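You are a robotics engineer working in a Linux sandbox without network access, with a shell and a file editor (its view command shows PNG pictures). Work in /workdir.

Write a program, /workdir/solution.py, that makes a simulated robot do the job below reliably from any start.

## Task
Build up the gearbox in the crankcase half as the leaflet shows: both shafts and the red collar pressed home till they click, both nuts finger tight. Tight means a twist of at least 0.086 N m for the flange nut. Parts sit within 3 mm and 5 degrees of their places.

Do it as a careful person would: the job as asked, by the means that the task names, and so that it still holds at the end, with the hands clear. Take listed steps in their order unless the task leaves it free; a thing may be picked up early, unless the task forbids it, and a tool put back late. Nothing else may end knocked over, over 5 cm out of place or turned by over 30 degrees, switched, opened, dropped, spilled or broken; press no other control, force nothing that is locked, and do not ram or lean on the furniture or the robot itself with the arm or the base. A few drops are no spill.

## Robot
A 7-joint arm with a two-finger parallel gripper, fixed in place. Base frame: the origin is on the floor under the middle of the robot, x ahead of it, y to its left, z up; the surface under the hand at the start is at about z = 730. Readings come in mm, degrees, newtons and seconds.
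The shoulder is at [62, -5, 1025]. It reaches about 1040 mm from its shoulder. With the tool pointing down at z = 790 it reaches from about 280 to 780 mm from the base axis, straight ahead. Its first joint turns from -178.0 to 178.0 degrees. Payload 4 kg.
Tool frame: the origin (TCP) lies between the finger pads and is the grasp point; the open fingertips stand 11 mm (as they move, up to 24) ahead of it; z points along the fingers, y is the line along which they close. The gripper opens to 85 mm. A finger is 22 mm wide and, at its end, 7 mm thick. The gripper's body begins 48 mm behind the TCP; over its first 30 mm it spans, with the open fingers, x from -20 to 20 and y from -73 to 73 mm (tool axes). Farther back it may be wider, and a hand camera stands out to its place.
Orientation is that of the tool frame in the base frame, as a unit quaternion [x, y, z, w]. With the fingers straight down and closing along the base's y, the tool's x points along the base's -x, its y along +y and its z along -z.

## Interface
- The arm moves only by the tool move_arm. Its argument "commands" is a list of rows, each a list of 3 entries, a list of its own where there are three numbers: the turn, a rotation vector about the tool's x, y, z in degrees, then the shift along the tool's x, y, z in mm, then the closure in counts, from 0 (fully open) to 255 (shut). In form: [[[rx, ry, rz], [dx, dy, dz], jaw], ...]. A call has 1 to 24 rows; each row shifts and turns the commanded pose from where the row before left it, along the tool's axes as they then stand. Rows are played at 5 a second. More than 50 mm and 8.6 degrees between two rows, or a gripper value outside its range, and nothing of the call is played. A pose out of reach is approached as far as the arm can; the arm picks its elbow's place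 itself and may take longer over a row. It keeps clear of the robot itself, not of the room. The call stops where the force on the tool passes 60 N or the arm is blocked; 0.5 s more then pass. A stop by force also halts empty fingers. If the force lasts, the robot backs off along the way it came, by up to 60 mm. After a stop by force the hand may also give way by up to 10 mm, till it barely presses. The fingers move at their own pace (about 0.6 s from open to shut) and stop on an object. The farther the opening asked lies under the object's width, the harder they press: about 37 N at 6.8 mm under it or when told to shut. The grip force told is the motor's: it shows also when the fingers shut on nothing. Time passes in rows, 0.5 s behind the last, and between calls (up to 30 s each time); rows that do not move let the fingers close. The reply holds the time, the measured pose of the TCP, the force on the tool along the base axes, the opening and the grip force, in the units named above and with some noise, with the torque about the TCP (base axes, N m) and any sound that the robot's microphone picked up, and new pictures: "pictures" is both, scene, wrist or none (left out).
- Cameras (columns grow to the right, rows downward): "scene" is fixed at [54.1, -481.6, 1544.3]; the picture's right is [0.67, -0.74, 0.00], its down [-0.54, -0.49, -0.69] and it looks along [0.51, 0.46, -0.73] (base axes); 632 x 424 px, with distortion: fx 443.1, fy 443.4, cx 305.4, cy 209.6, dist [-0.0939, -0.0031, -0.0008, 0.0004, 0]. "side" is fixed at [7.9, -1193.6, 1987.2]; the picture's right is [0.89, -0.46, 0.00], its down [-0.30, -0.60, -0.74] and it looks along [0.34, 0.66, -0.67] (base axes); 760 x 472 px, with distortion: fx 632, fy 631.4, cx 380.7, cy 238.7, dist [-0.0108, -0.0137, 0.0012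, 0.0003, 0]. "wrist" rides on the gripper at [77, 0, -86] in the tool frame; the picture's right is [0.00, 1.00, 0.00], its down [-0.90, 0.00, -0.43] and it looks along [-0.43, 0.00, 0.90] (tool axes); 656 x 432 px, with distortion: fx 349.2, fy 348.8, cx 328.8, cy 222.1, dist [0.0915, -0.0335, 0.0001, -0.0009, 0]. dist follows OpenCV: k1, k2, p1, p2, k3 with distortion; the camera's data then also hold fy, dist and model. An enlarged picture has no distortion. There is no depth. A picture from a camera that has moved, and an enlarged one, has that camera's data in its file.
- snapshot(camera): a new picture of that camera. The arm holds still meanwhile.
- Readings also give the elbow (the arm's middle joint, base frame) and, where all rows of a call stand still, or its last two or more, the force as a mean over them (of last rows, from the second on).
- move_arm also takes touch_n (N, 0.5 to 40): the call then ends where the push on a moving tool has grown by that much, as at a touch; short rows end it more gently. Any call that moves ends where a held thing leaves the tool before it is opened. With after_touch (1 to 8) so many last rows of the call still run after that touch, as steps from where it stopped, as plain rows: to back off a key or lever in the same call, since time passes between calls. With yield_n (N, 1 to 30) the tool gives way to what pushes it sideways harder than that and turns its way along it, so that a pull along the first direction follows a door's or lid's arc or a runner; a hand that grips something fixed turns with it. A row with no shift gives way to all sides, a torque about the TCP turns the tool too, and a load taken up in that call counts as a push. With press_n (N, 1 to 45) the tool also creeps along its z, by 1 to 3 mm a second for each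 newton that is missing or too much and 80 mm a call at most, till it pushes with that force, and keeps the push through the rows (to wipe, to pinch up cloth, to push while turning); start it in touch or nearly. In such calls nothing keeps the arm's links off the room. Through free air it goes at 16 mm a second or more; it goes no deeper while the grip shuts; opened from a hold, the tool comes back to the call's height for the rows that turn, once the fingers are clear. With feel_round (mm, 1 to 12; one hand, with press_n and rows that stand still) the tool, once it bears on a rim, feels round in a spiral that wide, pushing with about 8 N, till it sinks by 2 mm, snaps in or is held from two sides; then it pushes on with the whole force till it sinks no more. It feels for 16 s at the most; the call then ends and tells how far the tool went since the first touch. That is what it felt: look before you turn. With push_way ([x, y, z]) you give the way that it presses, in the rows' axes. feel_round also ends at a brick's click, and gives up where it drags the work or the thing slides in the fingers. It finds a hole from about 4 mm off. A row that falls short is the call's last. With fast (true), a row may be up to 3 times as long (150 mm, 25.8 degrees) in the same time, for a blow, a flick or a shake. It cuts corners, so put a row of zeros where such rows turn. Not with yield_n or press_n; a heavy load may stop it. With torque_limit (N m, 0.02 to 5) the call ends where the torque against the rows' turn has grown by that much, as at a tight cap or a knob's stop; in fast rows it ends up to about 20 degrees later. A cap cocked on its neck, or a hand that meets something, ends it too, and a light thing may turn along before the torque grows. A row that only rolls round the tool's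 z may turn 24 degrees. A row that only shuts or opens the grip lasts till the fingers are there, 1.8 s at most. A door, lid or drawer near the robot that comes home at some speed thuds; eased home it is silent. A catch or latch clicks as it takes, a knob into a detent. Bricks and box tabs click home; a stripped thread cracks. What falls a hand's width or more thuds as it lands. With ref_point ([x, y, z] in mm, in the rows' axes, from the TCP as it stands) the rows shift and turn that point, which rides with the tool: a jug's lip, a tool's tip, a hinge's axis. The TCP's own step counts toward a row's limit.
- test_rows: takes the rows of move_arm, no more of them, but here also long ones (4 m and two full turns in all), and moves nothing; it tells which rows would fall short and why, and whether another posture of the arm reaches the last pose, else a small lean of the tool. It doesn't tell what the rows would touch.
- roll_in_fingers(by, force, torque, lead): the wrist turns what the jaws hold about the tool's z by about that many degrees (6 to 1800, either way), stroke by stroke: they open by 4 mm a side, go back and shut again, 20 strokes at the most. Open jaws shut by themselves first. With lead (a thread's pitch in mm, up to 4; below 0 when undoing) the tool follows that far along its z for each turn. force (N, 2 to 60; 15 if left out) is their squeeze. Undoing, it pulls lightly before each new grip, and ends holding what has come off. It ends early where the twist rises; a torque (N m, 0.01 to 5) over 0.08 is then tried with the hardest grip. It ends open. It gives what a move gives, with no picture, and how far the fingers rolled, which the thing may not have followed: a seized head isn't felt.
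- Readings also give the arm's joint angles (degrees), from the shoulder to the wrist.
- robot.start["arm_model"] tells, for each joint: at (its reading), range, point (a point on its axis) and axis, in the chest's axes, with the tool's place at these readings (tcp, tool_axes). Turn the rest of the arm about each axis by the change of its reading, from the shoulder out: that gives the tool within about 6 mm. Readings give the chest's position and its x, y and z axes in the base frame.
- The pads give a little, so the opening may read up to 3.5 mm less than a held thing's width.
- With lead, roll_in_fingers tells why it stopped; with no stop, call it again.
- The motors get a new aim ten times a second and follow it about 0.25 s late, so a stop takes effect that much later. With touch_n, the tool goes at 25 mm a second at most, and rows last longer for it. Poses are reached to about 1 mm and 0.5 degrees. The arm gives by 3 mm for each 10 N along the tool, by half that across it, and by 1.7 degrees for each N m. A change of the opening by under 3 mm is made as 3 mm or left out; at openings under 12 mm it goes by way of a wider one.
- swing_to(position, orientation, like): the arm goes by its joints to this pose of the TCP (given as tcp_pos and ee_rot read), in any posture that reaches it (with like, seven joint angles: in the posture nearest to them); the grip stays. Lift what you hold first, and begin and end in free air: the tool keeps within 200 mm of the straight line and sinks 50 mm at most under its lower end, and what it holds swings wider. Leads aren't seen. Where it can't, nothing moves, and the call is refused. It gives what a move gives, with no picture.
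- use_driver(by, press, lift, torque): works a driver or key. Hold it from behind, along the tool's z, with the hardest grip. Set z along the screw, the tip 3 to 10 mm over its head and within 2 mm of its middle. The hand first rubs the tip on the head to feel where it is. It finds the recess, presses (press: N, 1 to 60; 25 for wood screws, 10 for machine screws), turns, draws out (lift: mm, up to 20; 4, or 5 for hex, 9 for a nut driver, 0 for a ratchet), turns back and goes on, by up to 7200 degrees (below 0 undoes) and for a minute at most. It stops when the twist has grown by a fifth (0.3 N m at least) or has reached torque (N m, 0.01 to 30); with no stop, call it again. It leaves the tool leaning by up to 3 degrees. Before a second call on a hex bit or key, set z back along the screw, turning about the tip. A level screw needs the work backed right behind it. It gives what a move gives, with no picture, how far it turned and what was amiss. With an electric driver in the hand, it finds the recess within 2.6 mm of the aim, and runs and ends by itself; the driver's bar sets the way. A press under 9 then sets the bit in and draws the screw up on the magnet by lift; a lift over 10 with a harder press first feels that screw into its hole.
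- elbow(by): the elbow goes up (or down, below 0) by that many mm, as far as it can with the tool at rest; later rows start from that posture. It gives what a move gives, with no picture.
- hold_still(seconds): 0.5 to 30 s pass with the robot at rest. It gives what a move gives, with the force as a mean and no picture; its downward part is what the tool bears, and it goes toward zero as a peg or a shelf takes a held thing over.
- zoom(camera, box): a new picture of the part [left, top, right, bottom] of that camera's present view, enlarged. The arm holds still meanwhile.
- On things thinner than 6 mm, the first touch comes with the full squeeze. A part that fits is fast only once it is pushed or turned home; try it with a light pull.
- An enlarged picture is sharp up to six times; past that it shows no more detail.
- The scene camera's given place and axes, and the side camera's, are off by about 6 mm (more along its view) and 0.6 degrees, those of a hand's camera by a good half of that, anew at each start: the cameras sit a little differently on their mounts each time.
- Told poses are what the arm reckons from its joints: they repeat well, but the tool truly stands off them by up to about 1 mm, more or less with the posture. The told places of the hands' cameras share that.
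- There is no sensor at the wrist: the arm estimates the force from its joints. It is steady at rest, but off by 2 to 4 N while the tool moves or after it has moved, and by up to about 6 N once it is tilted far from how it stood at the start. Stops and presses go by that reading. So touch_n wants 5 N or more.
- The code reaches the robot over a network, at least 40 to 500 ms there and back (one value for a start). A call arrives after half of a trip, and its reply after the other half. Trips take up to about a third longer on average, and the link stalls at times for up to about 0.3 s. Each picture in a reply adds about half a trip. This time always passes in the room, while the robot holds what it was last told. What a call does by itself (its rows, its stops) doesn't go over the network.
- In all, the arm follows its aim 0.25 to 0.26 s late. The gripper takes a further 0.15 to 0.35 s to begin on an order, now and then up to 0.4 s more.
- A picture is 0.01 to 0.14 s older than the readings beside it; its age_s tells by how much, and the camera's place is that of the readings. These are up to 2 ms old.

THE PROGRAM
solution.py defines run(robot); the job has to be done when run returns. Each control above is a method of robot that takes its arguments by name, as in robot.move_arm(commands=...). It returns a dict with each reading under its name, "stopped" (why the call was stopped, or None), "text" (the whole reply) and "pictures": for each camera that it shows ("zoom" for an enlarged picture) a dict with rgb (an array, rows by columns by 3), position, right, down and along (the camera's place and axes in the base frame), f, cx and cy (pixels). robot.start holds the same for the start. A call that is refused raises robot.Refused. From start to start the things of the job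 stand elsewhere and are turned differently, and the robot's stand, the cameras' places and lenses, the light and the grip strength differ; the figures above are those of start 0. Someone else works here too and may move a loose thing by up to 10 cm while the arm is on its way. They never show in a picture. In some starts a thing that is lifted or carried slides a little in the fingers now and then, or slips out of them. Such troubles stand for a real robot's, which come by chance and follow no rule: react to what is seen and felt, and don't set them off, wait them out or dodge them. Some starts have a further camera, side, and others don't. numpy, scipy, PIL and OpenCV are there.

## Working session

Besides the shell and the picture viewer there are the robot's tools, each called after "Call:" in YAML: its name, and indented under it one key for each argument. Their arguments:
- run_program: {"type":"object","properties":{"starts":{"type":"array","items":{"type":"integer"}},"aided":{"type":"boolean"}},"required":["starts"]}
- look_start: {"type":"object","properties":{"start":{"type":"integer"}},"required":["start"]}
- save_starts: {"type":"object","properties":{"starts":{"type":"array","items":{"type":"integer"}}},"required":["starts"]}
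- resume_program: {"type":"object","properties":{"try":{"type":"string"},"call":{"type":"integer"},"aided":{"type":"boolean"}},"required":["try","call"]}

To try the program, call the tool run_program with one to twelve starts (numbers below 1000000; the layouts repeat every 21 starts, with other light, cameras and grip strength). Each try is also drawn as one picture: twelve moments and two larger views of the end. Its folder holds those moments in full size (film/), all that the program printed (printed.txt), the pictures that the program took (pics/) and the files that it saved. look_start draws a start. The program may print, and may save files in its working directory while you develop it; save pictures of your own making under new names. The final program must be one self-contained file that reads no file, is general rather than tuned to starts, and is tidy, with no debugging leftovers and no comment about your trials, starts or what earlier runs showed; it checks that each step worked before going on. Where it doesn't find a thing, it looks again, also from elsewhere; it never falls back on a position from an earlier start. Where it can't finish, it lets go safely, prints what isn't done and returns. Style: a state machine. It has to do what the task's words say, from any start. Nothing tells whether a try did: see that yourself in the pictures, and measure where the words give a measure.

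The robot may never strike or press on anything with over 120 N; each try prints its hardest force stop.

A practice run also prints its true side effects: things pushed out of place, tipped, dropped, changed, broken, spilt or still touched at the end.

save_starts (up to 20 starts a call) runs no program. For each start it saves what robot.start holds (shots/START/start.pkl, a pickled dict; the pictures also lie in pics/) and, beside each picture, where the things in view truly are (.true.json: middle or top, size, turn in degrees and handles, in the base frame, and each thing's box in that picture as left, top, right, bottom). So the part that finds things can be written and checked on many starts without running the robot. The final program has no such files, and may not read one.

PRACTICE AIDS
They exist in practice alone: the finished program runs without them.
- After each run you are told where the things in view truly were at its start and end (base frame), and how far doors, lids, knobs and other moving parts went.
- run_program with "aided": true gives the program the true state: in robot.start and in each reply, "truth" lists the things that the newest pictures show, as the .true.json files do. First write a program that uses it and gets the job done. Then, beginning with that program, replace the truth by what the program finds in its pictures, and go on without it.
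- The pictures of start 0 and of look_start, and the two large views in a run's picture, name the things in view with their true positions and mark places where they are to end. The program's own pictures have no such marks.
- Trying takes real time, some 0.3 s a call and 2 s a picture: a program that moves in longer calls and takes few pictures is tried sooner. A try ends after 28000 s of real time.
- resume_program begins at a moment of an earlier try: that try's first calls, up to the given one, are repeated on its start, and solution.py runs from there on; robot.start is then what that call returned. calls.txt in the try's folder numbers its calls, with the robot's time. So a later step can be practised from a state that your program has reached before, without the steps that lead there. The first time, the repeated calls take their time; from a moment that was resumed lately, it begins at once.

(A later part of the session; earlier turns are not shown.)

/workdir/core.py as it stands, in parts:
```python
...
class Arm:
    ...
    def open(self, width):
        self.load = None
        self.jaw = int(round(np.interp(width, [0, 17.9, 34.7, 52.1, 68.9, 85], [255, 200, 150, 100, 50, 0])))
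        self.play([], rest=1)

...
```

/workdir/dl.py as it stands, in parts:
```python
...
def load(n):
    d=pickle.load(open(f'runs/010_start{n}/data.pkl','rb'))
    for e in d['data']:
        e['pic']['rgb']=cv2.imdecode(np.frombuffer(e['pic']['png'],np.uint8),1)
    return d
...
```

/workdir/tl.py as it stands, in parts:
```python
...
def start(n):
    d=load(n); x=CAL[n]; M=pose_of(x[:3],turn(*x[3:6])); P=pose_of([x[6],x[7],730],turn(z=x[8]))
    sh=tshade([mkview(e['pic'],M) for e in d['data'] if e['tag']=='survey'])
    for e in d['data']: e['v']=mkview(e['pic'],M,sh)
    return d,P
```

```bash
cd /workdir; cat src/e_arm.py dev_pack.py x_survey.py
```

```text
# ---------------------------------------------------------------- the arm

SHOULDER = np.array([60.0, 0.0, 1025.0])
UPPER_ARM, FOREARM, WRIST_TO_TCP = 420.8, 314.3, 309.5
REACH = 723.0                   # from the shoulder to the wrist, a little short of full stretch
SAFE_HEIGHT = TABLE + 145       # above all that stands in the work area
PALM = 48.0                     # behind the TCP
PAD = 11.0                      # half a finger's width
CLEAR_PICTURE = [0, 0, 656, 270]  # the part of the hand camera's picture that open fingers leave free
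SIGHT_ANGLE = 11.5              # between the tool's z and the middle of that part


class Slipped(Exception):
    """The held part has left the fingers."""


class Blocked(Exception):
    """The arm did not get where it was sent."""


def fingertip(width):
    """How far the fingertips stand ahead of the TCP at an opening."""
    return float(np.interp(width, [18.5, 35, 60, 85], [24.2, 22.8, 18.9, 10.8]))


def hand_axes(bearing, pitch=0.0):
    """Fingers down, the camera's side towards the bearing, the fingers swung to that side by the pitch."""
    return turn(z=bearing) @ turn(y=-pitch) @ np.diag([1.0, -1.0, -1.0])


def box_points(xs, ys, zs, step=7.0):
    lines = [np.linspace(low, high, int(abs(high - low) // step) + 2) for low, high in (xs, ys, zs)]
    grid = np.stack(np.meshgrid(*lines, indexing="ij"), axis=-1)
    inner = np.zeros(grid.shape[:3], bool)
    inner[1:-1, 1:-1, 1:-1] = True
    return grid[~inner]


def hand_points(width):
    """Points on the fingers, their links, the gripper's body and the camera, in the tool frame."""
    tip, half = fingertip(width), width / 2
    side = np.vstack([box_points((-PAD, PAD), (half, half + 8), (tip, tip - 18)),
                      box_points((-14, 14), (half + 3, half + 17), (tip - 22, tip - 38)),
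                      box_points((-14, 14), (half + 17, half + 32), (tip - 42, -PALM)),
                      box_points((-20, 20), (20, max(half + 32, 64)), (-PALM, -PALM - 30), 10)])
    return np.vstack([side, side * [1, -1, 1], box_points((-65, 45), (-45, 45), (-78, -100), 12),
                      box_points((55, 100), (-30, 30), (-70, -95), 12)])


def azimuth(place):
    return heading(place - SHOULDER)


def strain(poses):
    """How near the arm comes to the end of its reach or of a wrist joint at each pose; over 1 is beyond."""
    arm = poses[:, :3, 3] - WRIST_TO_TCP * poses[:, :3, 2] - SHOULDER
    span = np.linalg.norm(arm, axis=1)
    at_wrist = np.arccos(np.clip((FOREARM ** 2 + span ** 2 - UPPER_ARM ** 2) / (2 * FOREARM * span), -1, 1))
    dip = at_wrist - np.arcsin(arm[:, 2] / span)
    forearm = Rotation.from_euler("ZY", np.column_stack([np.arctan2(arm[:, 1], arm[:, 0]), dip + np.pi / 2]))
    hand = forearm.inv() * Rotation.from_matrix(poses[:, :3, :3] @ turn(z=180))
    twist, bend, roll = hand.as_euler("ZYZ", degrees=True).T
    return np.max([1 + (span - REACH) / 100, abs(twist) / 100, abs(bend - 66) / 46, abs(roll) / 150], axis=0)


def within_reach(pose):
    """The pose, leaned outward about the TCP as far as the arm needs to reach it."""
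    place = pose[:3, 3]
    across = turn(z=azimuth(place))[:, 1]
    for lean in range(60):
        axes = turn(*(-lean * across)) @ pose[:3, :3]
        if np.linalg.norm(place - WRIST_TO_TCP * axes[:, 2] - SHOULDER) <= REACH + 2:
            break
    return pose_of(place, axes)


def round_the_base(pose):
    """A pose as azimuth, distance, height, bearing and lean, in which a swing round the base is smooth."""
    place = pose[:3, 3]
    axes = turn(z=-azimuth(place)) @ pose[:3, :3]
    lean = turn_between(-UP, axes[:, 2])
    return np.array([azimuth(place), np.linalg.norm((place - SHOULDER)[:2]), place[2],
                     heading(lean.T @ axes[:, 0]), *Rotation.from_matrix(lean).as_rotvec(degrees=True)[:2]])


def from_round_the_base(values):
    angle, distance, z, bearing, *lean = values
    place = SHOULDER * [1, 1, 0] + turn(z=angle) @ [distance, 0, z]
    return pose_of(place, turn(z=angle) @ turn(*lean) @ hand_axes(bearing))


def step_between(start, end):
    """The turn, about the start's axes, and the shift, along the base's, from one pose to another."""
    return Rotation.from_matrix(start[:3, :3].T @ end[:3, :3]).as_rotvec(degrees=True), end[:3, 3] - start[:3, 3]


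def told_camera(picture):
    axes = np.column_stack([picture["right"], picture["down"], picture["along"]])
    return pose_of(picture["position"], Rotation.from_matrix(axes).as_matrix())


class Arm:
    """Moves the hand and takes its pictures."""

    def __init__(self, robot):
        self.robot = robot
        self.jaw = 0
        self.load = None                # points on the held part, in the tool frame
        self.held_width = 0.0
        self.table_shade = None
        self.read(robot.start)
        self.wide = robot.start["pictures"]["wrist"]
        self.mount = np.linalg.inv(self.pose) @ told_camera(self.wide)
        self.mount_error = np.eye(4)    # from the told camera to the true one
        self.frame_shift = np.zeros(3)  # from the camera's told places to the frame of the TCP's readings

    def read(self, reply):
        self.pose = pose_of(reply["tcp_pos"], Rotation.from_quat(reply["ee_rot"]).as_matrix())
        self.width = reply["gripper_width"]
        if self.load is not None and self.width < self.held_width - 4:
            self.load = None
            raise Slipped
        return reply

    def play(self, poses, rest=0, **options):
        """Moves through the poses, then stands for some rows. Gives the last reply."""
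        rows, at = [], self.pose
        for pose in poses:
            turned, shift = step_between(at, pose)
            count = int(max(np.linalg.norm(shift) / 49, np.linalg.norm(turned) / 8.5)) + 1
            for index in range(count):
                axes = at[:3, :3] @ turn(*(turned * index / count))
                rows.append([(turned / count).tolist(), (axes.T @ shift / count).tolist(), self.jaw])
            at = pose
        rows += [[[0, 0, 0], [0, 0, 0], self.jaw]] * rest
        for first in range(0, len(rows), 24):
            reply = self.read(self.robot.move_arm(commands=rows[first:first + 24], **options))
            if reply["stopped"]:
                break
        return reply

    def line(self, goal, step=45, **options):
        turned, shift = step_between(self.pose, goal)
        count = int(np.linalg.norm(shift) / step) + 1
        return self.play([pose_of(self.pose[:3, 3] + shift * part, self.pose[:3, :3] @ turn(*(turned * part)))
                          for part in np.arange(1, count + 1) / count], **options)

    def off(self, goal):
        """How far the hand is from a pose, a degree counting as two millimetres."""
        turned, shift = step_between(self.pose, goal)
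        return max(np.linalg.norm(shift), 2 * np.linalg.norm(turned))

    def above(self, pose):
        """The pose raised till the hand and its load clear everything."""
        points = hand_points(self.width) if self.load is None else np.vstack([hand_points(self.width), self.load])
        return shifted(pose, UP * max(SAFE_HEIGHT - carry(pose, points)[:, 2].min(), 0))

    def rise(self):
        top = self.above(self.pose)
        height = top[2, 3] - self.pose[2, 3]
        if height > 3:
            lifts = [lift for lift in (6, 20, 45, 85, 125) if lift < height] + [height]
            self.play([within_reach(shifted(self.pose, UP * lift)) for lift in lifts])
            if top[2, 3] - self.pose[2, 3] > 10:
                raise Blocked

    def travel(self, goal):
        """Goes up, then round the base to a pose, or to the safe height over it."""
        self.rise()
        goal = within_reach(self.above(goal))
        for _ in range(2):
            start, end = round_the_base(self.pose), round_the_base(goal)
            change = end - start
            way = np.linalg.norm([np.radians(change[0]) * max(start[1], end[1]), *change[1:3]])
            count = int(max(way / 45, np.linalg.norm([change[0] + change[3], *change[4:]]) / 8)) + 1
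            self.play([within_reach(self.above(from_round_the_base(start + change * part)))
                       for part in np.arange(1, count + 1) / count], rest=1)
            if self.off(goal) < 5:
                return
        raise Blocked

    def open(self, width):
        self.load = None
        self.jaw = int(round(np.interp(width, [0, 17.9, 34.7, 52.1, 68.9, 85], [255, 200, 150, 100, 50, 0])))
        self.play([], rest=1)

    def shut(self):
        self.jaw = 255
        self.play([], rest=1)

    def picture(self, box=CLEAR_PICTURE):
        return self.robot.zoom(camera="wrist", box=[int(round(edge)) for edge in box])["pictures"]["zoom"]

    def close_up(self, place, radius):
        """An enlarged picture of a ball round a place."""
        x, y, z, _ = np.linalg.solve(self.pose @ self.mount @ self.mount_error, [*place, 1])
        rows, columns = self.wide["rgb"].shape[:2]
        half = np.clip(self.wide["f"] * radius * np.linalg.norm([x, y, z]) / z ** 2, 36, rows / 2)
        u = np.clip(self.wide["cx"] + self.wide["f"] * x / z, 1.5 * half, columns - 1.5 * half)
        v = np.clip(self.wide["cy"] + self.wide["f"] * y / z, half, rows - half)
        return self.picture([u - 1.5 * half, v - half, u + 1.5 * half, v + half])

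    def view(self, picture):
        lens = np.array([[picture["f"], 0, picture["cx"]], [0, picture["f"], picture["cy"]], [0, 0, 1]])
        pose = shifted(told_camera(picture), self.frame_shift) @ self.mount_error
        return View(picture["rgb"], lens, pose, self.table_shade)

    def look(self, place, distance, bearing=0.0, pitch=0.0):
        """Brings the camera to a distance from a place. The bearing counts from the place's azimuth."""
        for lean in range(0, 60, 2):
            axes = turn(z=azimuth(place)) @ turn(y=-lean) @ hand_axes(bearing, pitch)
            sight = axes @ turn(y=-SIGHT_ANGLE)[:, 2]
            pose = self.above(pose_of(place - distance * sight - axes @ self.mount[:3, 3], axes))
            if strain(pose[None])[0] < 1:
                break
        self.travel(pose)

import pickle, time
def pack(pic):
    d=dict(pic); d['png']=cv2.imencode('.png',d.pop('rgb'))[1].tobytes(); return d
def run(robot):
    arm=Arm(robot); data=[]; T=robot.start['truth']
    for x,y in ((440,330),(440,-20),(440,-370),(750,-370),(750,-20),(750,330)):
        P=np.array([x,y,TABLE]); arm.look(P,430,-azimuth(P),SIGHT_ANGLE)
        r=robot.snapshot(camera='wrist')
        for t in r['truth']:
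            if not any(np.allclose(t['centre'],u['centre'],atol=2) for u in T): T=T+[t]
        pics=[arm.picture(b) for b in ([0,0,656,270],[40,0,350,270],[306,0,616,270])]
        data.append(dict(tag='survey',pics=[pack(p) for p in pics],wide=pack(r['pictures']['wrist']),pose=arm.pose))
    print(r['time_s'],r['joint angles'],[p['rgb'].shape for p in pics])
    case=[t for t in T if 'crank' in t['name']][0]; c=np.array(case['centre'][:2]+[756.])
    for b,d,p in ((90,330,0),(90,220,-8),(0,220,20),(-90,220,-8),(-90,330,0)):
        arm.look(c,d,b,p); data.append(dict(tag='calib',pics=[pack(arm.close_up(c,r)) for r in (45,80)],pose=arm.pose))
    pickle.dump(dict(data=data,T=T,start={k:v for k,v in robot.start.items() if k!='pictures'},wrist=pack(robot.start['pictures']['wrist'])),open('data.pkl','wb'))
```

Call:
run_program:
  starts: [0,1,2,3,5,7,8,12,13,15,17,19]
  aided: true

```text
start 0: the program crashed; ended at 22 s after 30 calls; force stops 0; side effects: none; picture: runs/011_start0/film.png
truly, at the start (base frame, mm): crankcase half middle [620.0, 0.0, 787.0], turned -90.0 degrees; red ringed bright gear middle [574.0, -148.0, 736.0], turned 20.0 degrees; red ringed dark gear middle [476.0, 64.0, 736.0], turned -113.0 degrees; yellow ringed bright gear middle [580.0, 262.0, 736.0], turned 174.0 degrees; yellow ringed dark gear middle [611.0, -270.0, 736.0], turned -172.0 degrees; green ringed bright gear middle [661.0, -169.0, 736.0], turned -49.0 degrees; green ringed dark gear middle [461.0, -79.0, 736.0], turned -156.0 degrees; blue ringed bright gear middle [836.0, 261.0, 736.0], turned -37.0 degrees; blue ringed dark gear middle [469.0, -369.0, 736.0], turned 51.0 degrees; small bronze spacer middle [345.0, -211.0, 735.0], turned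 -144.0 degrees; large bronze spacer middle [626.0, 350.0, 735.0], turned 157.0 degrees; distance tube middle [563.0, 205.0, 757.0], turned -36.0 degrees; distance tube middle [539.0, -351.0, 757.0], turned -66.0 degrees; bearing bridge middle [786.0, 103.0, 735.0], turned -89.0 degrees; black oil seal middle [372.0, -107.0, 734.0], turned 80.0 degrees; front sprocket middle [796.0, -303.0, 735.0], turned 4.0 degrees
truly, at the end (base frame, mm): crankcase half middle [620.0, 0.0, 787.0], turned -90.0 degrees; red ringed bright gear middle [574.0, -148.0, 736.0], turned 20.0 degrees; red ringed dark gear middle [476.0, 64.0, 736.0], turned -113.0 degrees; yellow ringed bright gear middle [580.0, 262.0, 736.0], turned 174.0 degrees; yellow ringed dark gear middle [611.0, -270.0, 736.0], turned -172.0 degrees; green ringed bright gear middle [661.0, -169.0, 736.0], turned -49.0 degrees; green ringed dark gear middle [461.0, -79.0, 736.0], turned -156.0 degrees; blue ringed bright gear middle [836.0, 261.0, 736.0], turned -37.0 degrees; blue ringed dark gear middle [469.0, -369.0, 736.0], turned 51.0 degrees; small bronze spacer middle [345.0, -211.0, 735.0], turned -144.0 degrees; large bronze spacer middle [626.0, 350.0, 735.0], turned 157.0 degrees; distance tube middle [563.0, 205.0, 757.0], turned -36.0 degrees; distance tube middle [539.0, -351.0, 757.0], turned -66.0 degrees; bearing bridge middle [786.0, 103.0, 735.0], turned -89.0 degrees; black oil seal middle [372.0, -107.0, 734.0], turned 80.0 degrees; front sprocket middle [796.0, -303.0, 735.0], turned 4.0 degrees
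Traceback (most recent call last):
  File "solution.py", line 723, in run
    print(r['time_s'],r['joint angles'],[p['rgb'].shape for p in pics])
          ~^^^^^^^^^^
KeyError: 'time_s'

start 1: the program crashed; ended at 24 s after 17 calls; force stops 0; side effects: none; picture: runs/011_start1/film.png
truly, at the start (base frame, mm): crankcase half middle [674.0, -3.0, 787.0], turned -69.0 degrees; red ringed bright gear middle [453.0, 144.0, 736.0], turned -107.0 degrees; red ringed dark gear middle [430.0, 226.0, 736.0], turned 77.0 degrees; yellow ringed bright gear middle [753.0, 184.0, 736.0], turned -34.0 degrees; yellow ringed dark gear middle [690.0, -265.0, 736.0], turned 16.0 degrees; green ringed bright gear middle [485.0, 39.0, 736.0], turned -65.0 degrees; green ringed dark gear middle [739.0, 386.0, 736.0], turned 108.0 degrees; blue ringed bright gear middle [760.0, 270.0, 736.0], turned -164.0 degrees; blue ringed dark gear middle [521.0, -66.0, 736.0], turned -162.0 degrees; small bronze spacer middle [470.0, -226.0, 735.0], turned -124.0 degrees; large bronze spacer middle [378.0, 307.0, 735.0], turned 67.0 degrees; distance tube middle [428.0, 440.0, 757.0], turned 127.0 degrees; distance tube middle [458.0, -182.0, 757.0], turned 128.0 degrees; bearing bridge middle [832.0, 426.0, 735.0], turned -81.0 degrees; black oil seal middle [819.0, -12.0, 734.0], turned -8.0 degrees; front sprocket middle [376.0, -20.0, 735.0], turned 39.0 degrees
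truly, at the end (base frame, mm): crankcase half middle [674.0, -3.0, 787.0], turned -69.0 degrees; red ringed bright gear middle [453.0, 144.0, 736.0], turned -107.0 degrees; red ringed dark gear middle [430.0, 226.0, 736.0], turned 77.0 degrees; yellow ringed bright gear middle [753.0, 184.0, 736.0], turned -34.0 degrees; yellow ringed dark gear middle [690.0, -265.0, 736.0], turned 16.0 degrees; green ringed bright gear middle [485.0, 39.0, 736.0], turned -65.0 degrees; green ringed dark gear middle [739.0, 386.0, 736.0], turned 108.0 degrees; blue ringed bright gear middle [760.0, 270.0, 736.0], turned -164.0 degrees; blue ringed dark gear middle [521.0, -66.0, 736.0], turned -162.0 degrees; small bronze spacer middle [470.0, -226.0, 735.0], turned -124.0 degrees; large bronze spacer middle [378.0, 307.0, 735.0], turned 67.0 degrees; distance tube middle [428.0, 440.0, 757.0], turned 127.0 degrees; distance tube middle [458.0, -182.0, 757.0], turned 128.0 degrees; bearing bridge middle [832.0, 426.0, 735.0], turned -81.0 degrees; black oil seal middle [819.0, -12.0, 734.0], turned -8.0 degrees; front sprocket middle [376.0, -20.0, 735.0], turned 39.0 degrees
Traceback (most recent call last):
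  File "solution.py", line 717, in run
    P=np.array([x,y,TABLE]); arm.look(P,430,-azimuth(P),SIGHT_ANGLE)
                             ~~~~~~~~^^^^^^^^^^^^^^^^^^^^^^^^^^^^^^^
  File "solution.py", line 705, in look
    self.travel(pose)
    ~~~~~~~~~~~^^^^^^
  File "solution.py", line 669, in travel
    raise Blocked
<run_path>.Blocked

start 2: the program crashed; ended at 34 s after 30 calls; force stops 0; side effects: none; picture: runs/011_start2/film.png
truly, at the start (base frame, mm): crankcase half middle [618.0, -23.0, 787.0], turned -91.0 degrees; red ringed bright gear middle [520.0, -172.0, 736.0], turned 64.0 degrees; red ringed dark gear middle [626.0, 156.0, 736.0], turned -89.0 degrees; yellow ringed bright gear middle [448.0, -39.0, 736.0], turned 121.0 degrees; yellow ringed dark gear middle [449.0, -192.0, 736.0], turned 7.0 degrees; green ringed bright gear middle [702.0, -236.0, 736.0], turned -99.0 degrees; green ringed dark gear middle [431.0, 104.0, 736.0], turned -106.0 degrees; blue ringed bright gear middle [794.0, 203.0, 736.0], turned -16.0 degrees; blue ringed dark gear middle [763.0, -370.0, 736.0], turned 154.0 degrees; small bronze spacer middle [687.0, -180.0, 735.0], turned -126.0 degrees; large bronze spacer middle [426.0, 372.0, 735.0], turned 31.0 degrees; distance tube middle [809.0, 29.0, 757.0], turned -91.0 degrees; distance tube middle [658.0, -345.0, 757.0], turned -69.0 degrees; bearing bridge middle [733.0, -34.0, 735.0], turned 94.0 degrees; black oil seal middle [587.0, -178.0, 734.0], turned -89.0 degrees; front sprocket middle [586.0, -371.0, 735.0], turned -125.0 degrees
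truly, at the end (base frame, mm): crankcase half middle [618.0, -23.0, 787.0], turned -91.0 degrees; red ringed bright gear middle [520.0, -172.0, 736.0], turned 64.0 degrees; red ringed dark gear middle [626.0, 156.0, 736.0], turned -89.0 degrees; yellow ringed bright gear middle [448.0, -39.0, 736.0], turned 121.0 degrees; yellow ringed dark gear middle [449.0, -192.0, 736.0], turned 7.0 degrees; green ringed bright gear middle [702.0, -236.0, 736.0], turned -99.0 degrees; green ringed dark gear middle [431.0, 104.0, 736.0], turned -106.0 degrees; blue ringed bright gear middle [794.0, 203.0, 736.0], turned -16.0 degrees; blue ringed dark gear middle [763.0, -370.0, 736.0], turned 154.0 degrees; small bronze spacer middle [687.0, -180.0, 735.0], turned -126.0 degrees; large bronze spacer middle [426.0, 372.0, 735.0], turned 31.0 degrees; distance tube middle [809.0, 29.0, 757.0], turned -91.0 degrees; distance tube middle [658.0, -345.0, 757.0], turned -69.0 degrees; bearing bridge middle [733.0, -34.0, 735.0], turned 94.0 degrees; black oil seal middle [587.0, -178.0, 734.0], turned -89.0 degrees; front sprocket middle [586.0, -371.0, 735.0], turned -125.0 degrees
Traceback (most recent call last):
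  File "solution.py", line 723, in run
    print(r['time_s'],r['joint angles'],[p['rgb'].shape for p in pics])
          ~^^^^^^^^^^
KeyError: 'time_s'

start 3: the program crashed; ended at 24 s after 30 calls; force stops 0; side effects: none; picture: runs/011_start3/film.png
truly, at the start (base frame, mm): crankcase half middle [619.0, 13.0, 787.0], turned -90.0 degrees; red ringed bright gear middle [458.0, 16.0, 736.0], turned 71.0 degrees; red ringed dark gear middle [597.0, 415.0, 736.0], turned 116.0 degrees; yellow ringed bright gear middle [485.0, 140.0, 736.0], turned -95.0 degrees; yellow ringed dark gear middle [475.0, -91.0, 736.0], turned -59.0 degrees; green ringed bright gear middle [577.0, -251.0, 736.0], turned -158.0 degrees; green ringed dark gear middle [735.0, 68.0, 736.0], turned 25.0 degrees; blue ringed bright gear middle [553.0, 253.0, 736.0], turned 20.0 degrees; blue ringed dark gear middle [653.0, -290.0, 736.0], turned 130.0 degrees; small bronze spacer middle [700.0, -230.0, 735.0], turned 102.0 degrees; large bronze spacer middle [792.0, 289.0, 735.0], turned 176.0 degrees; distance tube middle [783.0, 336.0, 757.0], turned 65.0 degrees; distance tube middle [658.0, -229.0, 757.0], turned 115.0 degrees; bearing bridge middle [773.0, -82.0, 735.0], turned 69.0 degrees; black oil seal middle [505.0, -269.0, 734.0], turned 169.0 degrees; front sprocket middle [823.0, 66.0, 735.0], turned -86.0 degrees
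truly, at the end (base frame, mm): crankcase half middle [619.0, 13.0, 787.0], turned -90.0 degrees; red ringed bright gear middle [458.0, 16.0, 736.0], turned 71.0 degrees; red ringed dark gear middle [597.0, 415.0, 736.0], turned 116.0 degrees; yellow ringed bright gear middle [485.0, 140.0, 736.0], turned -95.0 degrees; yellow ringed dark gear middle [475.0, -91.0, 736.0], turned -59.0 degrees; green ringed bright gear middle [577.0, -251.0, 736.0], turned -158.0 degrees; green ringed dark gear middle [735.0, 68.0, 736.0], turned 25.0 degrees; blue ringed bright gear middle [553.0, 253.0, 736.0], turned 20.0 degrees; blue ringed dark gear middle [653.0, -290.0, 736.0], turned 130.0 degrees; small bronze spacer middle [700.0, -230.0, 735.0], turned 102.0 degrees; large bronze spacer middle [792.0, 289.0, 735.0], turned 176.0 degrees; distance tube middle [783.0, 336.0, 757.0], turned 65.0 degrees; distance tube middle [658.0, -229.0, 757.0], turned 115.0 degrees; bearing bridge middle [773.0, -82.0, 735.0], turned 69.0 degrees; black oil seal middle [505.0, -269.0, 734.0], turned 169.0 degrees; front sprocket middle [823.0, 66.0, 735.0], turned -86.0 degrees
Traceback (most recent call last):
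  File "solution.py", line 723, in run
    print(r['time_s'],r['joint angles'],[p['rgb'].shape for p in pics])
          ~^^^^^^^^^^
KeyError: 'time_s'

start 5: the program crashed; ended at 34 s after 30 calls; force stops 0; side effects: none; picture: runs/011_start5/film.png
truly, at the start (base frame, mm): crankcase half middle [644.0, 31.0, 787.0], turned -89.0 degrees; red ringed bright gear middle [573.0, -179.0, 736.0], turned 12.0 degrees; red ringed dark gear middle [446.0, 215.0, 736.0], turned -137.0 degrees; yellow ringed bright gear middle [655.0, 262.0, 736.0], turned -30.0 degrees; yellow ringed dark gear middle [492.0, -128.0, 736.0], turned -153.0 degrees; green ringed bright gear middle [605.0, -247.0, 736.0], turned 133.0 degrees; green ringed dark gear middle [404.0, 312.0, 736.0], turned 59.0 degrees; blue ringed bright gear middle [480.0, 51.0, 736.0], turned -12.0 degrees; blue ringed dark gear middle [570.0, 247.0, 736.0], turned -98.0 degrees; small bronze spacer middle [441.0, -297.0, 735.0], turned -45.0 degrees; large bronze spacer middle [630.0, 336.0, 735.0], turned -37.0 degrees; distance tube middle [743.0, 122.0, 757.0], turned 160.0 degrees; distance tube middle [664.0, -173.0, 757.0], turned 57.0 degrees; bearing bridge middle [790.0, -98.0, 735.0], turned 115.0 degrees; black oil seal middle [804.0, -269.0, 734.0], turned -64.0 degrees; front sprocket middle [519.0, -292.0, 735.0], turned -149.0 degrees
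truly, at the end (base frame, mm): crankcase half middle [644.0, 31.0, 787.0], turned -89.0 degrees; red ringed bright gear middle [573.0, -179.0, 736.0], turned 12.0 degrees; red ringed dark gear middle [446.0, 215.0, 736.0], turned -137.0 degrees; yellow ringed bright gear middle [655.0, 262.0, 736.0], turned -30.0 degrees; yellow ringed dark gear middle [492.0, -128.0, 736.0], turned -153.0 degrees; green ringed bright gear middle [605.0, -247.0, 736.0], turned 133.0 degrees; green ringed dark gear middle [404.0, 312.0, 736.0], turned 59.0 degrees; blue ringed bright gear middle [480.0, 51.0, 736.0], turned -12.0 degrees; blue ringed dark gear middle [570.0, 247.0, 736.0], turned -98.0 degrees; small bronze spacer middle [441.0, -297.0, 735.0], turned -45.0 degrees; large bronze spacer middle [630.0, 336.0, 735.0], turned -37.0 degrees; distance tube middle [743.0, 122.0, 757.0], turned 160.0 degrees; distance tube middle [664.0, -173.0, 757.0], turned 57.0 degrees; bearing bridge middle [790.0, -98.0, 735.0], turned 115.0 degrees; black oil seal middle [804.0, -269.0, 734.0], turned -64.0 degrees; front sprocket middle [519.0, -292.0, 735.0], turned -149.0 degrees
Traceback (most recent call last):
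  File "solution.py", line 723, in run
    print(r['time_s'],r['joint angles'],[p['rgb'].shape for p in pics])
          ~^^^^^^^^^^
KeyError: 'time_s'

start 7: the program crashed; ended at 17 s after 17 calls; force stops 0; side effects: none; picture: runs/011_start7/film.png
truly, at the start (base frame, mm): crankcase half middle [624.0, 128.0, 787.0], turned -180.0 degrees; red ringed bright gear middle [576.0, -19.0, 736.0], turned -44.0 degrees; red ringed dark gear middle [624.0, 363.0, 736.0], turned -91.0 degrees; yellow ringed bright gear middle [456.0, 362.0, 736.0], turned 75.0 degrees; yellow ringed dark gear middle [586.0, 264.0, 736.0], turned 20.0 degrees; green ringed bright gear middle [669.0, -27.0, 736.0], turned -33.0 degrees; green ringed dark gear middle [544.0, 400.0, 736.0], turned 44.0 degrees; blue ringed bright gear middle [774.0, 410.0, 736.0], turned 175.0 degrees; blue ringed dark gear middle [398.0, -204.0, 736.0], turned -91.0 degrees; small bronze spacer middle [570.0, -199.0, 735.0], turned 24.0 degrees; large bronze spacer middle [451.0, 98.0, 735.0], turned -167.0 degrees; distance tube middle [458.0, 424.0, 757.0], turned -142.0 degrees; distance tube middle [392.0, -17.0, 757.0], turned 137.0 degrees; bearing bridge middle [819.0, -67.0, 735.0], turned -86.0 degrees; black oil seal middle [621.0, -274.0, 734.0], turned 77.0 degrees; front sprocket middle [712.0, -132.0, 735.0], turned -78.0 degrees
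truly, at the end (base frame, mm): crankcase half middle [624.0, 128.0, 787.0], turned -180.0 degrees; red ringed bright gear middle [576.0, -19.0, 736.0], turned -44.0 degrees; red ringed dark gear middle [624.0, 363.0, 736.0], turned -91.0 degrees; yellow ringed bright gear middle [456.0, 362.0, 736.0], turned 75.0 degrees; yellow ringed dark gear middle [586.0, 264.0, 736.0], turned 20.0 degrees; green ringed bright gear middle [669.0, -27.0, 736.0], turned -33.0 degrees; green ringed dark gear middle [544.0, 400.0, 736.0], turned 44.0 degrees; blue ringed bright gear middle [774.0, 410.0, 736.0], turned 175.0 degrees; blue ringed dark gear middle [398.0, -204.0, 736.0], turned -91.0 degrees; small bronze spacer middle [570.0, -199.0, 735.0], turned 24.0 degrees; large bronze spacer middle [451.0, 98.0, 735.0], turned -167.0 degrees; distance tube middle [458.0, 424.0, 757.0], turned -142.0 degrees; distance tube middle [392.0, -17.0, 757.0], turned 137.0 degrees; bearing bridge middle [819.0, -67.0, 735.0], turned -86.0 degrees; black oil seal middle [621.0, -274.0, 734.0], turned 77.0 degrees; front sprocket middle [712.0, -132.0, 735.0], turned -78.0 degrees
Traceback (most recent call last):
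  File "solution.py", line 717, in run
    P=np.array([x,y,TABLE]); arm.look(P,430,-azimuth(P),SIGHT_ANGLE)
                             ~~~~~~~~^^^^^^^^^^^^^^^^^^^^^^^^^^^^^^^
  File "solution.py", line 705, in look
    self.travel(pose)
    ~~~~~~~~~~~^^^^^^
  File "solution.py", line 669, in travel
    raise Blocked
<run_path>.Blocked

start 8: the program crashed; ended at 22 s after 17 calls; force stops 0; side effects: none; picture: runs/011_start8/film.png
truly, at the start (base frame, mm): crankcase half middle [620.0, 100.0, 787.0], turned -90.0 degrees; red ringed bright gear middle [760.0, -14.0, 736.0], turned 132.0 degrees; red ringed dark gear middle [664.0, 320.0, 736.0], turned -44.0 degrees; yellow ringed bright gear middle [516.0, 123.0, 736.0], turned 7.0 degrees; yellow ringed dark gear middle [377.0, -17.0, 736.0], turned 84.0 degrees; green ringed bright gear middle [434.0, 91.0, 736.0], turned -32.0 degrees; green ringed dark gear middle [570.0, 432.0, 736.0], turned 5.0 degrees; blue ringed bright gear middle [550.0, 268.0, 736.0], turned -104.0 degrees; blue ringed dark gear middle [705.0, -119.0, 736.0], turned 169.0 degrees; small bronze spacer middle [726.0, -228.0, 735.0], turned 61.0 degrees; large bronze spacer middle [467.0, 456.0, 735.0], turned -160.0 degrees; distance tube middle [520.0, 199.0, 757.0], turned 138.0 degrees; distance tube middle [624.0, -213.0, 757.0], turned -92.0 degrees; bearing bridge middle [784.0, 133.0, 735.0], turned -69.0 degrees; black oil seal middle [775.0, -138.0, 734.0], turned -52.0 degrees; front sprocket middle [595.0, -82.0, 735.0], turned 156.0 degrees
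truly, at the end (base frame, mm): crankcase half middle [620.0, 100.0, 787.0], turned -90.0 degrees; red ringed bright gear middle [760.0, -14.0, 736.0], turned 132.0 degrees; red ringed dark gear middle [664.0, 320.0, 736.0], turned -44.0 degrees; yellow ringed bright gear middle [516.0, 123.0, 736.0], turned 7.0 degrees; yellow ringed dark gear middle [377.0, -17.0, 736.0], turned 84.0 degrees; green ringed bright gear middle [434.0, 91.0, 736.0], turned -32.0 degrees; green ringed dark gear middle [570.0, 432.0, 736.0], turned 5.0 degrees; blue ringed bright gear middle [550.0, 268.0, 736.0], turned -104.0 degrees; blue ringed dark gear middle [705.0, -119.0, 736.0], turned 169.0 degrees; small bronze spacer middle [726.0, -228.0, 735.0], turned 61.0 degrees; large bronze spacer middle [467.0, 456.0, 735.0], turned -160.0 degrees; distance tube middle [520.0, 199.0, 757.0], turned 138.0 degrees; distance tube middle [624.0, -213.0, 757.0], turned -92.0 degrees; bearing bridge middle [784.0, 133.0, 735.0], turned -69.0 degrees; black oil seal middle [775.0, -138.0, 734.0], turned -52.0 degrees; front sprocket middle [595.0, -82.0, 735.0], turned 156.0 degrees
Traceback (most recent call last):
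  File "solution.py", line 717, in run
    P=np.array([x,y,TABLE]); arm.look(P,430,-azimuth(P),SIGHT_ANGLE)
                             ~~~~~~~~^^^^^^^^^^^^^^^^^^^^^^^^^^^^^^^
  File "solution.py", line 705, in look
    self.travel(pose)
    ~~~~~~~~~~~^^^^^^
  File "solution.py", line 669, in travel
    raise Blocked
<run_path>.Blocked

start 12: the program crashed; ended at 21 s after 30 calls; force stops 0; side effects: none; picture: runs/011_start12/film.png
truly, at the start (base frame, mm): crankcase half middle [597.0, -66.0, 787.0], turned -180.0 degrees; red ringed bright gear middle [399.0, -324.0, 736.0], turned 149.0 degrees; red ringed dark gear middle [554.0, 309.0, 736.0], turned 13.0 degrees; yellow ringed bright gear middle [523.0, 121.0, 736.0], turned 39.0 degrees; yellow ringed dark gear middle [445.0, -254.0, 736.0], turned 91.0 degrees; green ringed bright gear middle [738.0, -219.0, 736.0], turned -177.0 degrees; green ringed dark gear middle [809.0, 105.0, 736.0], turned 171.0 degrees; blue ringed bright gear middle [649.0, 88.0, 736.0], turned -141.0 degrees; blue ringed dark gear middle [592.0, -196.0, 736.0], turned -141.0 degrees; small bronze spacer middle [770.0, -303.0, 735.0], turned 114.0 degrees; large bronze spacer middle [584.0, 97.0, 735.0], turned 174.0 degrees; distance tube middle [424.0, 98.0, 757.0], turned 72.0 degrees; distance tube middle [560.0, -258.0, 757.0], turned 18.0 degrees; bearing bridge middle [788.0, -65.0, 735.0], turned -110.0 degrees; black oil seal middle [502.0, -372.0, 734.0], turned 103.0 degrees; front sprocket middle [717.0, -432.0, 735.0], turned -33.0 degrees
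truly, at the end (base frame, mm): crankcase half middle [597.0, -66.0, 787.0], turned -180.0 degrees; red ringed bright gear middle [399.0, -324.0, 736.0], turned 149.0 degrees; red ringed dark gear middle [554.0, 309.0, 736.0], turned 13.0 degrees; yellow ringed bright gear middle [523.0, 121.0, 736.0], turned 39.0 degrees; yellow ringed dark gear middle [445.0, -254.0, 736.0], turned 91.0 degrees; green ringed bright gear middle [738.0, -219.0, 736.0], turned -177.0 degrees; green ringed dark gear middle [809.0, 105.0, 736.0], turned 171.0 degrees; blue ringed bright gear middle [649.0, 88.0, 736.0], turned -141.0 degrees; blue ringed dark gear middle [592.0, -196.0, 736.0], turned -141.0 degrees; small bronze spacer middle [770.0, -303.0, 735.0], turned 114.0 degrees; large bronze spacer middle [584.0, 97.0, 735.0], turned 174.0 degrees; distance tube middle [424.0, 98.0, 757.0], turned 72.0 degrees; distance tube middle [560.0, -258.0, 757.0], turned 18.0 degrees; bearing bridge middle [788.0, -65.0, 735.0], turned -110.0 degrees; black oil seal middle [502.0, -372.0, 734.0], turned 103.0 degrees; front sprocket middle [717.0, -432.0, 735.0], turned -33.0 degrees
Traceback (most recent call last):
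  File "solution.py", line 723, in run
    print(r['time_s'],r['joint angles'],[p['rgb'].shape for p in pics])
          ~^^^^^^^^^^
KeyError: 'time_s'

start 13: the program crashed; ended at 32 s after 30 calls; force stops 0; side effects: none; picture: runs/011_start13/film.png
truly, at the start (base frame, mm): crankcase half middle [623.0, -127.0, 787.0], turned -97.0 degrees; red ringed bright gear middle [486.0, -144.0, 736.0], turned -132.0 degrees; red ringed dark gear middle [411.0, 168.0, 736.0], turned 70.0 degrees; yellow ringed bright gear middle [427.0, -223.0, 736.0], turned -69.0 degrees; yellow ringed dark gear middle [774.0, -436.0, 736.0], turned 48.0 degrees; green ringed bright gear middle [648.0, -391.0, 736.0], turned 35.0 degrees; green ringed dark gear middle [791.0, 5.0, 736.0], turned -10.0 degrees; blue ringed bright gear middle [443.0, -27.0, 736.0], turned -12.0 degrees; blue ringed dark gear middle [415.0, -376.0, 736.0], turned -10.0 degrees; small bronze spacer middle [480.0, -322.0, 735.0], turned 61.0 degrees; large bronze spacer middle [571.0, 26.0, 735.0], turned -161.0 degrees; distance tube middle [550.0, 177.0, 757.0], turned -169.0 degrees; distance tube middle [668.0, -321.0, 757.0], turned 22.0 degrees; bearing bridge middle [765.0, -162.0, 735.0], turned 95.0 degrees; black oil seal middle [495.0, -424.0, 734.0], turned -178.0 degrees; front sprocket middle [662.0, -477.0, 735.0], turned -58.0 degrees
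truly, at the end (base frame, mm): crankcase half middle [623.0, -127.0, 787.0], turned -97.0 degrees; red ringed bright gear middle [486.0, -144.0, 736.0], turned -132.0 degrees; red ringed dark gear middle [411.0, 168.0, 736.0], turned 70.0 degrees; yellow ringed bright gear middle [427.0, -223.0, 736.0], turned -69.0 degrees; yellow ringed dark gear middle [774.0, -436.0, 736.0], turned 48.0 degrees; green ringed bright gear middle [648.0, -391.0, 736.0], turned 35.0 degrees; green ringed dark gear middle [791.0, 5.0, 736.0], turned -10.0 degrees; blue ringed bright gear middle [443.0, -27.0, 736.0], turned -12.0 degrees; blue ringed dark gear middle [415.0, -376.0, 736.0], turned -10.0 degrees; small bronze spacer middle [480.0, -322.0, 735.0], turned 61.0 degrees; large bronze spacer middle [571.0, 26.0, 735.0], turned -161.0 degrees; distance tube middle [550.0, 177.0, 757.0], turned -169.0 degrees; distance tube middle [668.0, -321.0, 757.0], turned 22.0 degrees; bearing bridge middle [765.0, -162.0, 735.0], turned 95.0 degrees; black oil seal middle [495.0, -424.0, 734.0], turned -178.0 degrees; front sprocket middle [662.0, -477.0, 735.0], turned -58.0 degrees
Traceback (most recent call last):
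  File "solution.py", line 723, in run
    print(r['time_s'],r['joint angles'],[p['rgb'].shape for p in pics])
          ~^^^^^^^^^^
KeyError: 'time_s'

start 15: the program crashed; ended at 28 s after 30 calls; force stops 0; side effects: none; picture: runs/011_start15/film.png
truly, at the start (base frame, mm): crankcase half middle [601.0, 15.0, 787.0], turned -85.0 degrees; red ringed bright gear middle [807.0, -329.0, 736.0], turned -111.0 degrees; red ringed dark gear middle [373.0, 397.0, 736.0], turned 26.0 degrees; yellow ringed bright gear middle [525.0, 243.0, 736.0], turned 70.0 degrees; yellow ringed dark gear middle [816.0, 21.0, 736.0], turned -104.0 degrees; green ringed bright gear middle [449.0, -33.0, 736.0], turned 77.0 degrees; green ringed dark gear middle [630.0, 409.0, 736.0], turned -77.0 degrees; blue ringed bright gear middle [784.0, 205.0, 736.0], turned -9.0 degrees; blue ringed dark gear middle [483.0, 98.0, 736.0], turned 52.0 degrees; small bronze spacer middle [566.0, -148.0, 735.0], turned -153.0 degrees; large bronze spacer middle [405.0, 223.0, 735.0], turned -120.0 degrees; distance tube middle [731.0, 336.0, 757.0], turned -96.0 degrees; distance tube middle [717.0, -194.0, 757.0], turned 82.0 degrees; bearing bridge middle [740.0, 50.0, 735.0], turned -90.0 degrees; black oil seal middle [487.0, -201.0, 734.0], turned 60.0 degrees; front sprocket middle [764.0, -104.0, 735.0], turned -47.0 degrees
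truly, at the end (base frame, mm): crankcase half middle [601.0, 15.0, 787.0], turned -85.0 degrees; red ringed bright gear middle [807.0, -329.0, 736.0], turned -111.0 degrees; red ringed dark gear middle [373.0, 397.0, 736.0], turned 26.0 degrees; yellow ringed bright gear middle [525.0, 243.0, 736.0], turned 70.0 degrees; yellow ringed dark gear middle [816.0, 21.0, 736.0], turned -104.0 degrees; green ringed bright gear middle [449.0, -33.0, 736.0], turned 77.0 degrees; green ringed dark gear middle [630.0, 409.0, 736.0], turned -77.0 degrees; blue ringed bright gear middle [784.0, 205.0, 736.0], turned -9.0 degrees; blue ringed dark gear middle [483.0, 98.0, 736.0], turned 52.0 degrees; small bronze spacer middle [566.0, -148.0, 735.0], turned -153.0 degrees; large bronze spacer middle [405.0, 223.0, 735.0], turned -120.0 degrees; distance tube middle [731.0, 336.0, 757.0], turned -96.0 degrees; distance tube middle [717.0, -194.0, 757.0], turned 82.0 degrees; bearing bridge middle [740.0, 50.0, 735.0], turned -90.0 degrees; black oil seal middle [487.0, -201.0, 734.0], turned 60.0 degrees; front sprocket middle [764.0, -104.0, 735.0], turned -47.0 degrees
Traceback (most recent call last):
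  File "solution.py", line 723, in run
    print(r['time_s'],r['joint angles'],[p['rgb'].shape for p in pics])
          ~^^^^^^^^^^
KeyError: 'time_s'

start 17: the program crashed; ended at 24 s after 30 calls; force stops 0; side effects: none; picture: runs/011_start17/film.png
truly, at the start (base frame, mm): crankcase half middle [648.0, -24.0, 787.0], turned -86.0 degrees; red ringed bright gear middle [625.0, -204.0, 736.0], turned -7.0 degrees; red ringed dark gear middle [551.0, 276.0, 736.0], turned -115.0 degrees; yellow ringed bright gear middle [435.0, 242.0, 736.0], turned -175.0 degrees; yellow ringed dark gear middle [497.0, -71.0, 736.0], turned -160.0 degrees; green ringed bright gear middle [688.0, -224.0, 736.0], turned 139.0 degrees; green ringed dark gear middle [794.0, 253.0, 736.0], turned 22.0 degrees; blue ringed bright gear middle [488.0, 18.0, 736.0], turned 178.0 degrees; blue ringed dark gear middle [376.0, 58.0, 736.0], turned -54.0 degrees; small bronze spacer middle [442.0, -143.0, 735.0], turned 95.0 degrees; large bronze spacer middle [633.0, 178.0, 735.0], turned 79.0 degrees; distance tube middle [719.0, 359.0, 757.0], turned -59.0 degrees; distance tube middle [726.0, -353.0, 757.0], turned 0.0 degrees; bearing bridge middle [797.0, -100.0, 735.0], turned -75.0 degrees; black oil seal middle [675.0, -295.0, 734.0], turned -104.0 degrees; front sprocket middle [408.0, -310.0, 735.0], turned -10.0 degrees
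truly, at the end (base frame, mm): crankcase half middle [648.0, -24.0, 787.0], turned -86.0 degrees; red ringed bright gear middle [625.0, -204.0, 736.0], turned -7.0 degrees; red ringed dark gear middle [551.0, 276.0, 736.0], turned -115.0 degrees; yellow ringed bright gear middle [435.0, 242.0, 736.0], turned -175.0 degrees; yellow ringed dark gear middle [497.0, -71.0, 736.0], turned -160.0 degrees; green ringed bright gear middle [688.0, -224.0, 736.0], turned 139.0 degrees; green ringed dark gear middle [794.0, 253.0, 736.0], turned 22.0 degrees; blue ringed bright gear middle [488.0, 18.0, 736.0], turned 178.0 degrees; blue ringed dark gear middle [376.0, 58.0, 736.0], turned -54.0 degrees; small bronze spacer middle [442.0, -143.0, 735.0], turned 95.0 degrees; large bronze spacer middle [633.0, 178.0, 735.0], turned 79.0 degrees; distance tube middle [719.0, 359.0, 757.0], turned -59.0 degrees; distance tube middle [726.0, -353.0, 757.0], turned 0.0 degrees; bearing bridge middle [797.0, -100.0, 735.0], turned -75.0 degrees; black oil seal middle [675.0, -295.0, 734.0], turned -104.0 degrees; front sprocket middle [408.0, -310.0, 735.0], turned -10.0 degrees
Traceback (most recent call last):
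  File "solution.py", line 723, in run
    print(r['time_s'],r['joint angles'],[p['rgb'].shape for p in pics])
          ~^^^^^^^^^^
KeyError: 'time_s'

start 19: the program crashed; ended at 3 s after 2 calls; force stops 0; side effects: none; picture: runs/011_start19/film.png
truly, at the start (base frame, mm): crankcase half middle [572.0, 120.0, 787.0], turned -176.0 degrees; red ringed bright gear middle [495.0, -2.0, 736.0], turned -3.0 degrees; red ringed dark gear middle [632.0, 307.0, 736.0], turned 9.0 degrees; yellow ringed bright gear middle [538.0, 393.0, 736.0], turned 161.0 degrees; yellow ringed dark gear middle [660.0, -98.0, 736.0], turned -69.0 degrees; green ringed bright gear middle [566.0, -64.0, 736.0], turned 31.0 degrees; green ringed dark gear middle [411.0, 274.0, 736.0], turned -75.0 degrees; blue ringed bright gear middle [813.0, 339.0, 736.0], turned -94.0 degrees; blue ringed dark gear middle [755.0, -178.0, 736.0], turned 4.0 degrees; small bronze spacer middle [582.0, -224.0, 735.0], turned -5.0 degrees; large bronze spacer middle [613.0, 471.0, 735.0], turned -5.0 degrees; distance tube middle [767.0, 189.0, 757.0], turned -46.0 degrees; distance tube middle [526.0, -128.0, 757.0], turned -76.0 degrees; bearing bridge middle [773.0, 53.0, 735.0], turned -67.0 degrees; black oil seal middle [580.0, -289.0, 734.0], turned 84.0 degrees; front sprocket middle [675.0, -200.0, 735.0], turned 101.0 degrees
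truly, at the end (base frame, mm): crankcase half middle [572.0, 120.0, 787.0], turned -176.0 degrees; red ringed bright gear middle [495.0, -2.0, 736.0], turned -3.0 degrees; red ringed dark gear middle [632.0, 307.0, 736.0], turned 9.0 degrees; yellow ringed bright gear middle [538.0, 393.0, 736.0], turned 161.0 degrees; yellow ringed dark gear middle [660.0, -98.0, 736.0], turned -69.0 degrees; green ringed bright gear middle [566.0, -64.0, 736.0], turned 31.0 degrees; green ringed dark gear middle [411.0, 274.0, 736.0], turned -75.0 degrees; blue ringed bright gear middle [813.0, 339.0, 736.0], turned -94.0 degrees; blue ringed dark gear middle [755.0, -178.0, 736.0], turned 4.0 degrees; small bronze spacer middle [582.0, -224.0, 735.0], turned -5.0 degrees; large bronze spacer middle [613.0, 471.0, 735.0], turned -5.0 degrees; distance tube middle [767.0, 189.0, 757.0], turned -46.0 degrees; distance tube middle [526.0, -128.0, 757.0], turned -76.0 degrees; bearing bridge middle [773.0, 53.0, 735.0], turned -67.0 degrees; black oil seal middle [580.0, -289.0, 734.0], turned 84.0 degrees; front sprocket middle [675.0, -200.0, 735.0], turned 101.0 degrees
Traceback (most recent call last):
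  File "solution.py", line 717, in run
    P=np.array([x,y,TABLE]); arm.look(P,430,-azimuth(P),SIGHT_ANGLE)
                             ~~~~~~~~^^^^^^^^^^^^^^^^^^^^^^^^^^^^^^^
  File "solution.py", line 705, in look
    self.travel(pose)
    ~~~~~~~~~~~^^^^^^
  File "solution.py", line 669, in travel
    raise Blocked
<run_path>.Blocked
```

```bash
cd /workdir; ls runs/011_start19 runs/011_start1 runs/011_start1/pics | head -40; cut -c1-900 runs/011_start19/calls.txt; tail -3 runs/011_start1/calls.txt | cut -c1-900; python3 -c "
import pickle
for n in range(20):
    s=pickle.load(open(f'shots/{n}/start.pkl','rb')); print(n,s['tcp_pos'],s['ee_rot'],s['joint angles'],s['chest position'], s['arm_model'][1]['point'] if isinstance(s['arm_model'],list) else list(s['arm_model'].keys()))
"
```

```text
runs/011_start1:
calls.txt
film
film.png
pics
printed.txt
solution.py

runs/011_start1/pics:
000_scene.json
000_scene.png
000_side.json
000_side.png
000_wrist.json
000_wrist.png
003_wrist.json
003_wrist.png
004_zoom.json
004_zoom.png
005_zoom.json
005_zoom.png
006_zoom.json
006_zoom.png
009_wrist.json
009_wrist.png
010_zoom.json
010_zoom.png
011_zoom.json
011_zoom.png
012_zoom.json
012_zoom.png
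015_wrist.json
015_wrist.png
016_zoom.json
016_zoom.png
017_zoom.json
017_zoom.png
018_zoom.json
018_zoom.png

1 2.6 s move_arm
2 3.4 s move_arm
15 19.2 s zoom
16 22.5 s move_arm
17 24.2 s move_arm
0 [398.1, 234.6, 1109.4] [-0.002, 1.0, 0.0, 0.0] [25.7, 14.0, -11.9, 79.0, 2.8, 87.3, 142.8] [-0.0, -0.2, 1024.7] ['at', 'range', 'point', 'axis', 'slides', 'tcp', 'tool_axes']
1 [539.4, 65.9, 998.8] [0.0, 1.0, 0.0, 0.0] [-23.0, 36.0, -54.5, 80.3, 29.2, 78.4, 148.0] [0.1, -0.1, 1024.8] ['at', 'range', 'point', 'axis', 'slides', 'tcp', 'tool_axes']
2 [337.0, -380.0, 1029.9] [0.001, 1.0, -0.001, 0.0] [-52.7, 22.9, 2.1, 80.5, -0.8, 76.6, -125.3] [0.1, -0.0, 1024.8] ['at', 'range', 'point', 'axis', 'slides', 'tcp', 'tool_axes']
3 [433.4, -326.8, 1062.1] [-0.002, 1.0, -0.001, 0.0] [-28.3, 26.3, 22.0, 70.6, -9.5, 84.8, -130.8] [-0.1, -0.1, 1024.8] ['at', 'range', 'point', 'axis', 'slides', 'tcp', 'tool_axes']
4 [373.2, -222.5, 1129.0] [0.001, 1.0, 0.0, -0.001] [-14.9, 9.6, 25.6, 81.3, -4.1, 90.0, -139.9] [-0.0, 0.0, 1024.7] ['at', 'range', 'point', 'axis', 'slides', 'tcp', 'tool_axes']
5 [395.6, -234.2, 1101.6] [0.001, 1.0, 0.0, 0.0] [-15.8, 13.4, 25.5, 81.8, -5.8, 86.0, -139.0] [-0.2, 0.0, 1024.9] ['at', 'range', 'point', 'axis', 'slides', 'tcp', 'tool_axes']
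6 [459.7, 15.1, 1032.1] [0.0, 1.0, 0.0, 0.0] [-41.8, 25.5, -64.5, 91.9, 23.5, 77.5, 154.2] [-0.0, 0.0, 1024.8] ['at', 'range', 'point', 'axis', 'slides', 'tcp', 'tool_axes']
7 [458.4, 259.1, 985.7] [0.001, 1.0, 0.0, 0.001] [15.7, 28.1, -27.1, 84.3, 13.2, 70.7, 135.6] [0.0, -0.1, 1024.6] ['at', 'range', 'point', 'axis', 'slides', 'tcp', 'tool_axes']
8 [476.7, 67.7, 1050.2] [0.0, 1.0, 0.0, -0.001] [-30.7, 27.2, -62.2, 85.3, 24.0, 82.0, 147.9] [-0.1, 0.0, 1024.7] ['at', 'range', 'point', 'axis', 'slides', 'tcp', 'tool_axes']
9 [434.2, -103.0, 1081.7] [0.0, 1.0, 0.0, 0.0] [15.5, 11.6, 39.0, 89.1, -7.4, 81.9, -156.0] [-0.1, 0.2, 1024.7] ['at', 'range', 'point', 'axis', 'slides', 'tcp', 'tool_axes']
10 [459.7, 3.2, 1077.2] [0.0, 1.0, 0.0, 0.0] [-48.3, 39.7, -92.8, 85.3, 39.9, 95.4, 139.2] [0.2, -0.0, 1024.7] ['at', 'range', 'point', 'axis', 'slides', 'tcp', 'tool_axes']
11 [421.3, -184.5, 1107.1] [0.0, 1.0, 0.0, 0.0] [-10.6, 12.7, 21.8, 81.4, -4.7, 86.8, -147.9] [0.0, 0.2, 1024.9] ['at', 'range', 'point', 'axis', 'slides', 'tcp', 'tool_axes']
12 [310.7, -339.2, 1065.2] [0.0, 1.0, 0.0, 0.0] [-53.3, 15.4, 0.5, 84.8, -0.1, 79.8, -126.2] [-0.1, 0.1, 1025.0] ['at', 'range', 'point', 'axis', 'slides', 'tcp', 'tool_axes']
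13 [396.6, 169.0, 1031.5] [0.0, 1.0, 0.0, 0.0] [-4.1, 14.2, -38.5, 96.3, 9.2, 72.7, 143.7] [0.1, -0.0, 1024.5] ['at', 'range', 'point', 'axis', 'slides', 'tcp', 'tool_axes']
14 [520.1, 49.8, 1024.6] [0.001, 1.0, 0.0, 0.001] [-31.0, 37.0, -67.4, 81.2, 34.0, 83.8, 144.5] [-0.0, 0.1, 1024.8] ['at', 'range', 'point', 'axis', 'slides', 'tcp', 'tool_axes']
15 [449.4, 96.6, 1071.3] [0.0, 1.0, 0.0, 0.0] [-30.5, 24.5, -66.4, 86.0, 22.4, 84.2, 143.7] [-0.0, 0.1, 1024.9] ['at', 'range', 'point', 'axis', 'slides', 'tcp', 'tool_axes']
16 [431.1, 154.0, 1027.4] [0.001, 1.0, 0.0, 0.0] [-13.1, 20.5, -49.0, 92.5, 16.0, 74.2, 141.4] [-0.0, 0.1, 1024.8] ['at', 'range', 'point', 'axis', 'slides', 'tcp', 'tool_axes']
17 [408.7, 209.0, 1108.6] [0.0, 1.0, -0.001, 0.001] [13.9, 14.2, -22.8, 79.8, 5.5, 87.1, 143.7] [-0.0, 0.0, 1024.8] ['at', 'range', 'point', 'axis', 'slides', 'tcp', 'tool_axes']
18 [457.1, -53.9, 1094.1] [0.001, 1.0, 0.001, 0.001] [119.7, -41.5, 79.6, 85.6, 41.5, 100.0, 145.4] [-0.1, 0.0, 1024.7] ['at', 'range', 'point', 'axis', 'slides', 'tcp', 'tool_axes']
19 [484.6, -33.9, 1031.9] [0.001, 1.0, -0.001, 0.0] [126.2, -47.5, 84.0, 90.4, 47.4, 94.2, 139.4] [0.0, -0.0, 1024.8] ['at', 'range', 'point', 'axis', 'slides', 'tcp', 'tool_axes']
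```

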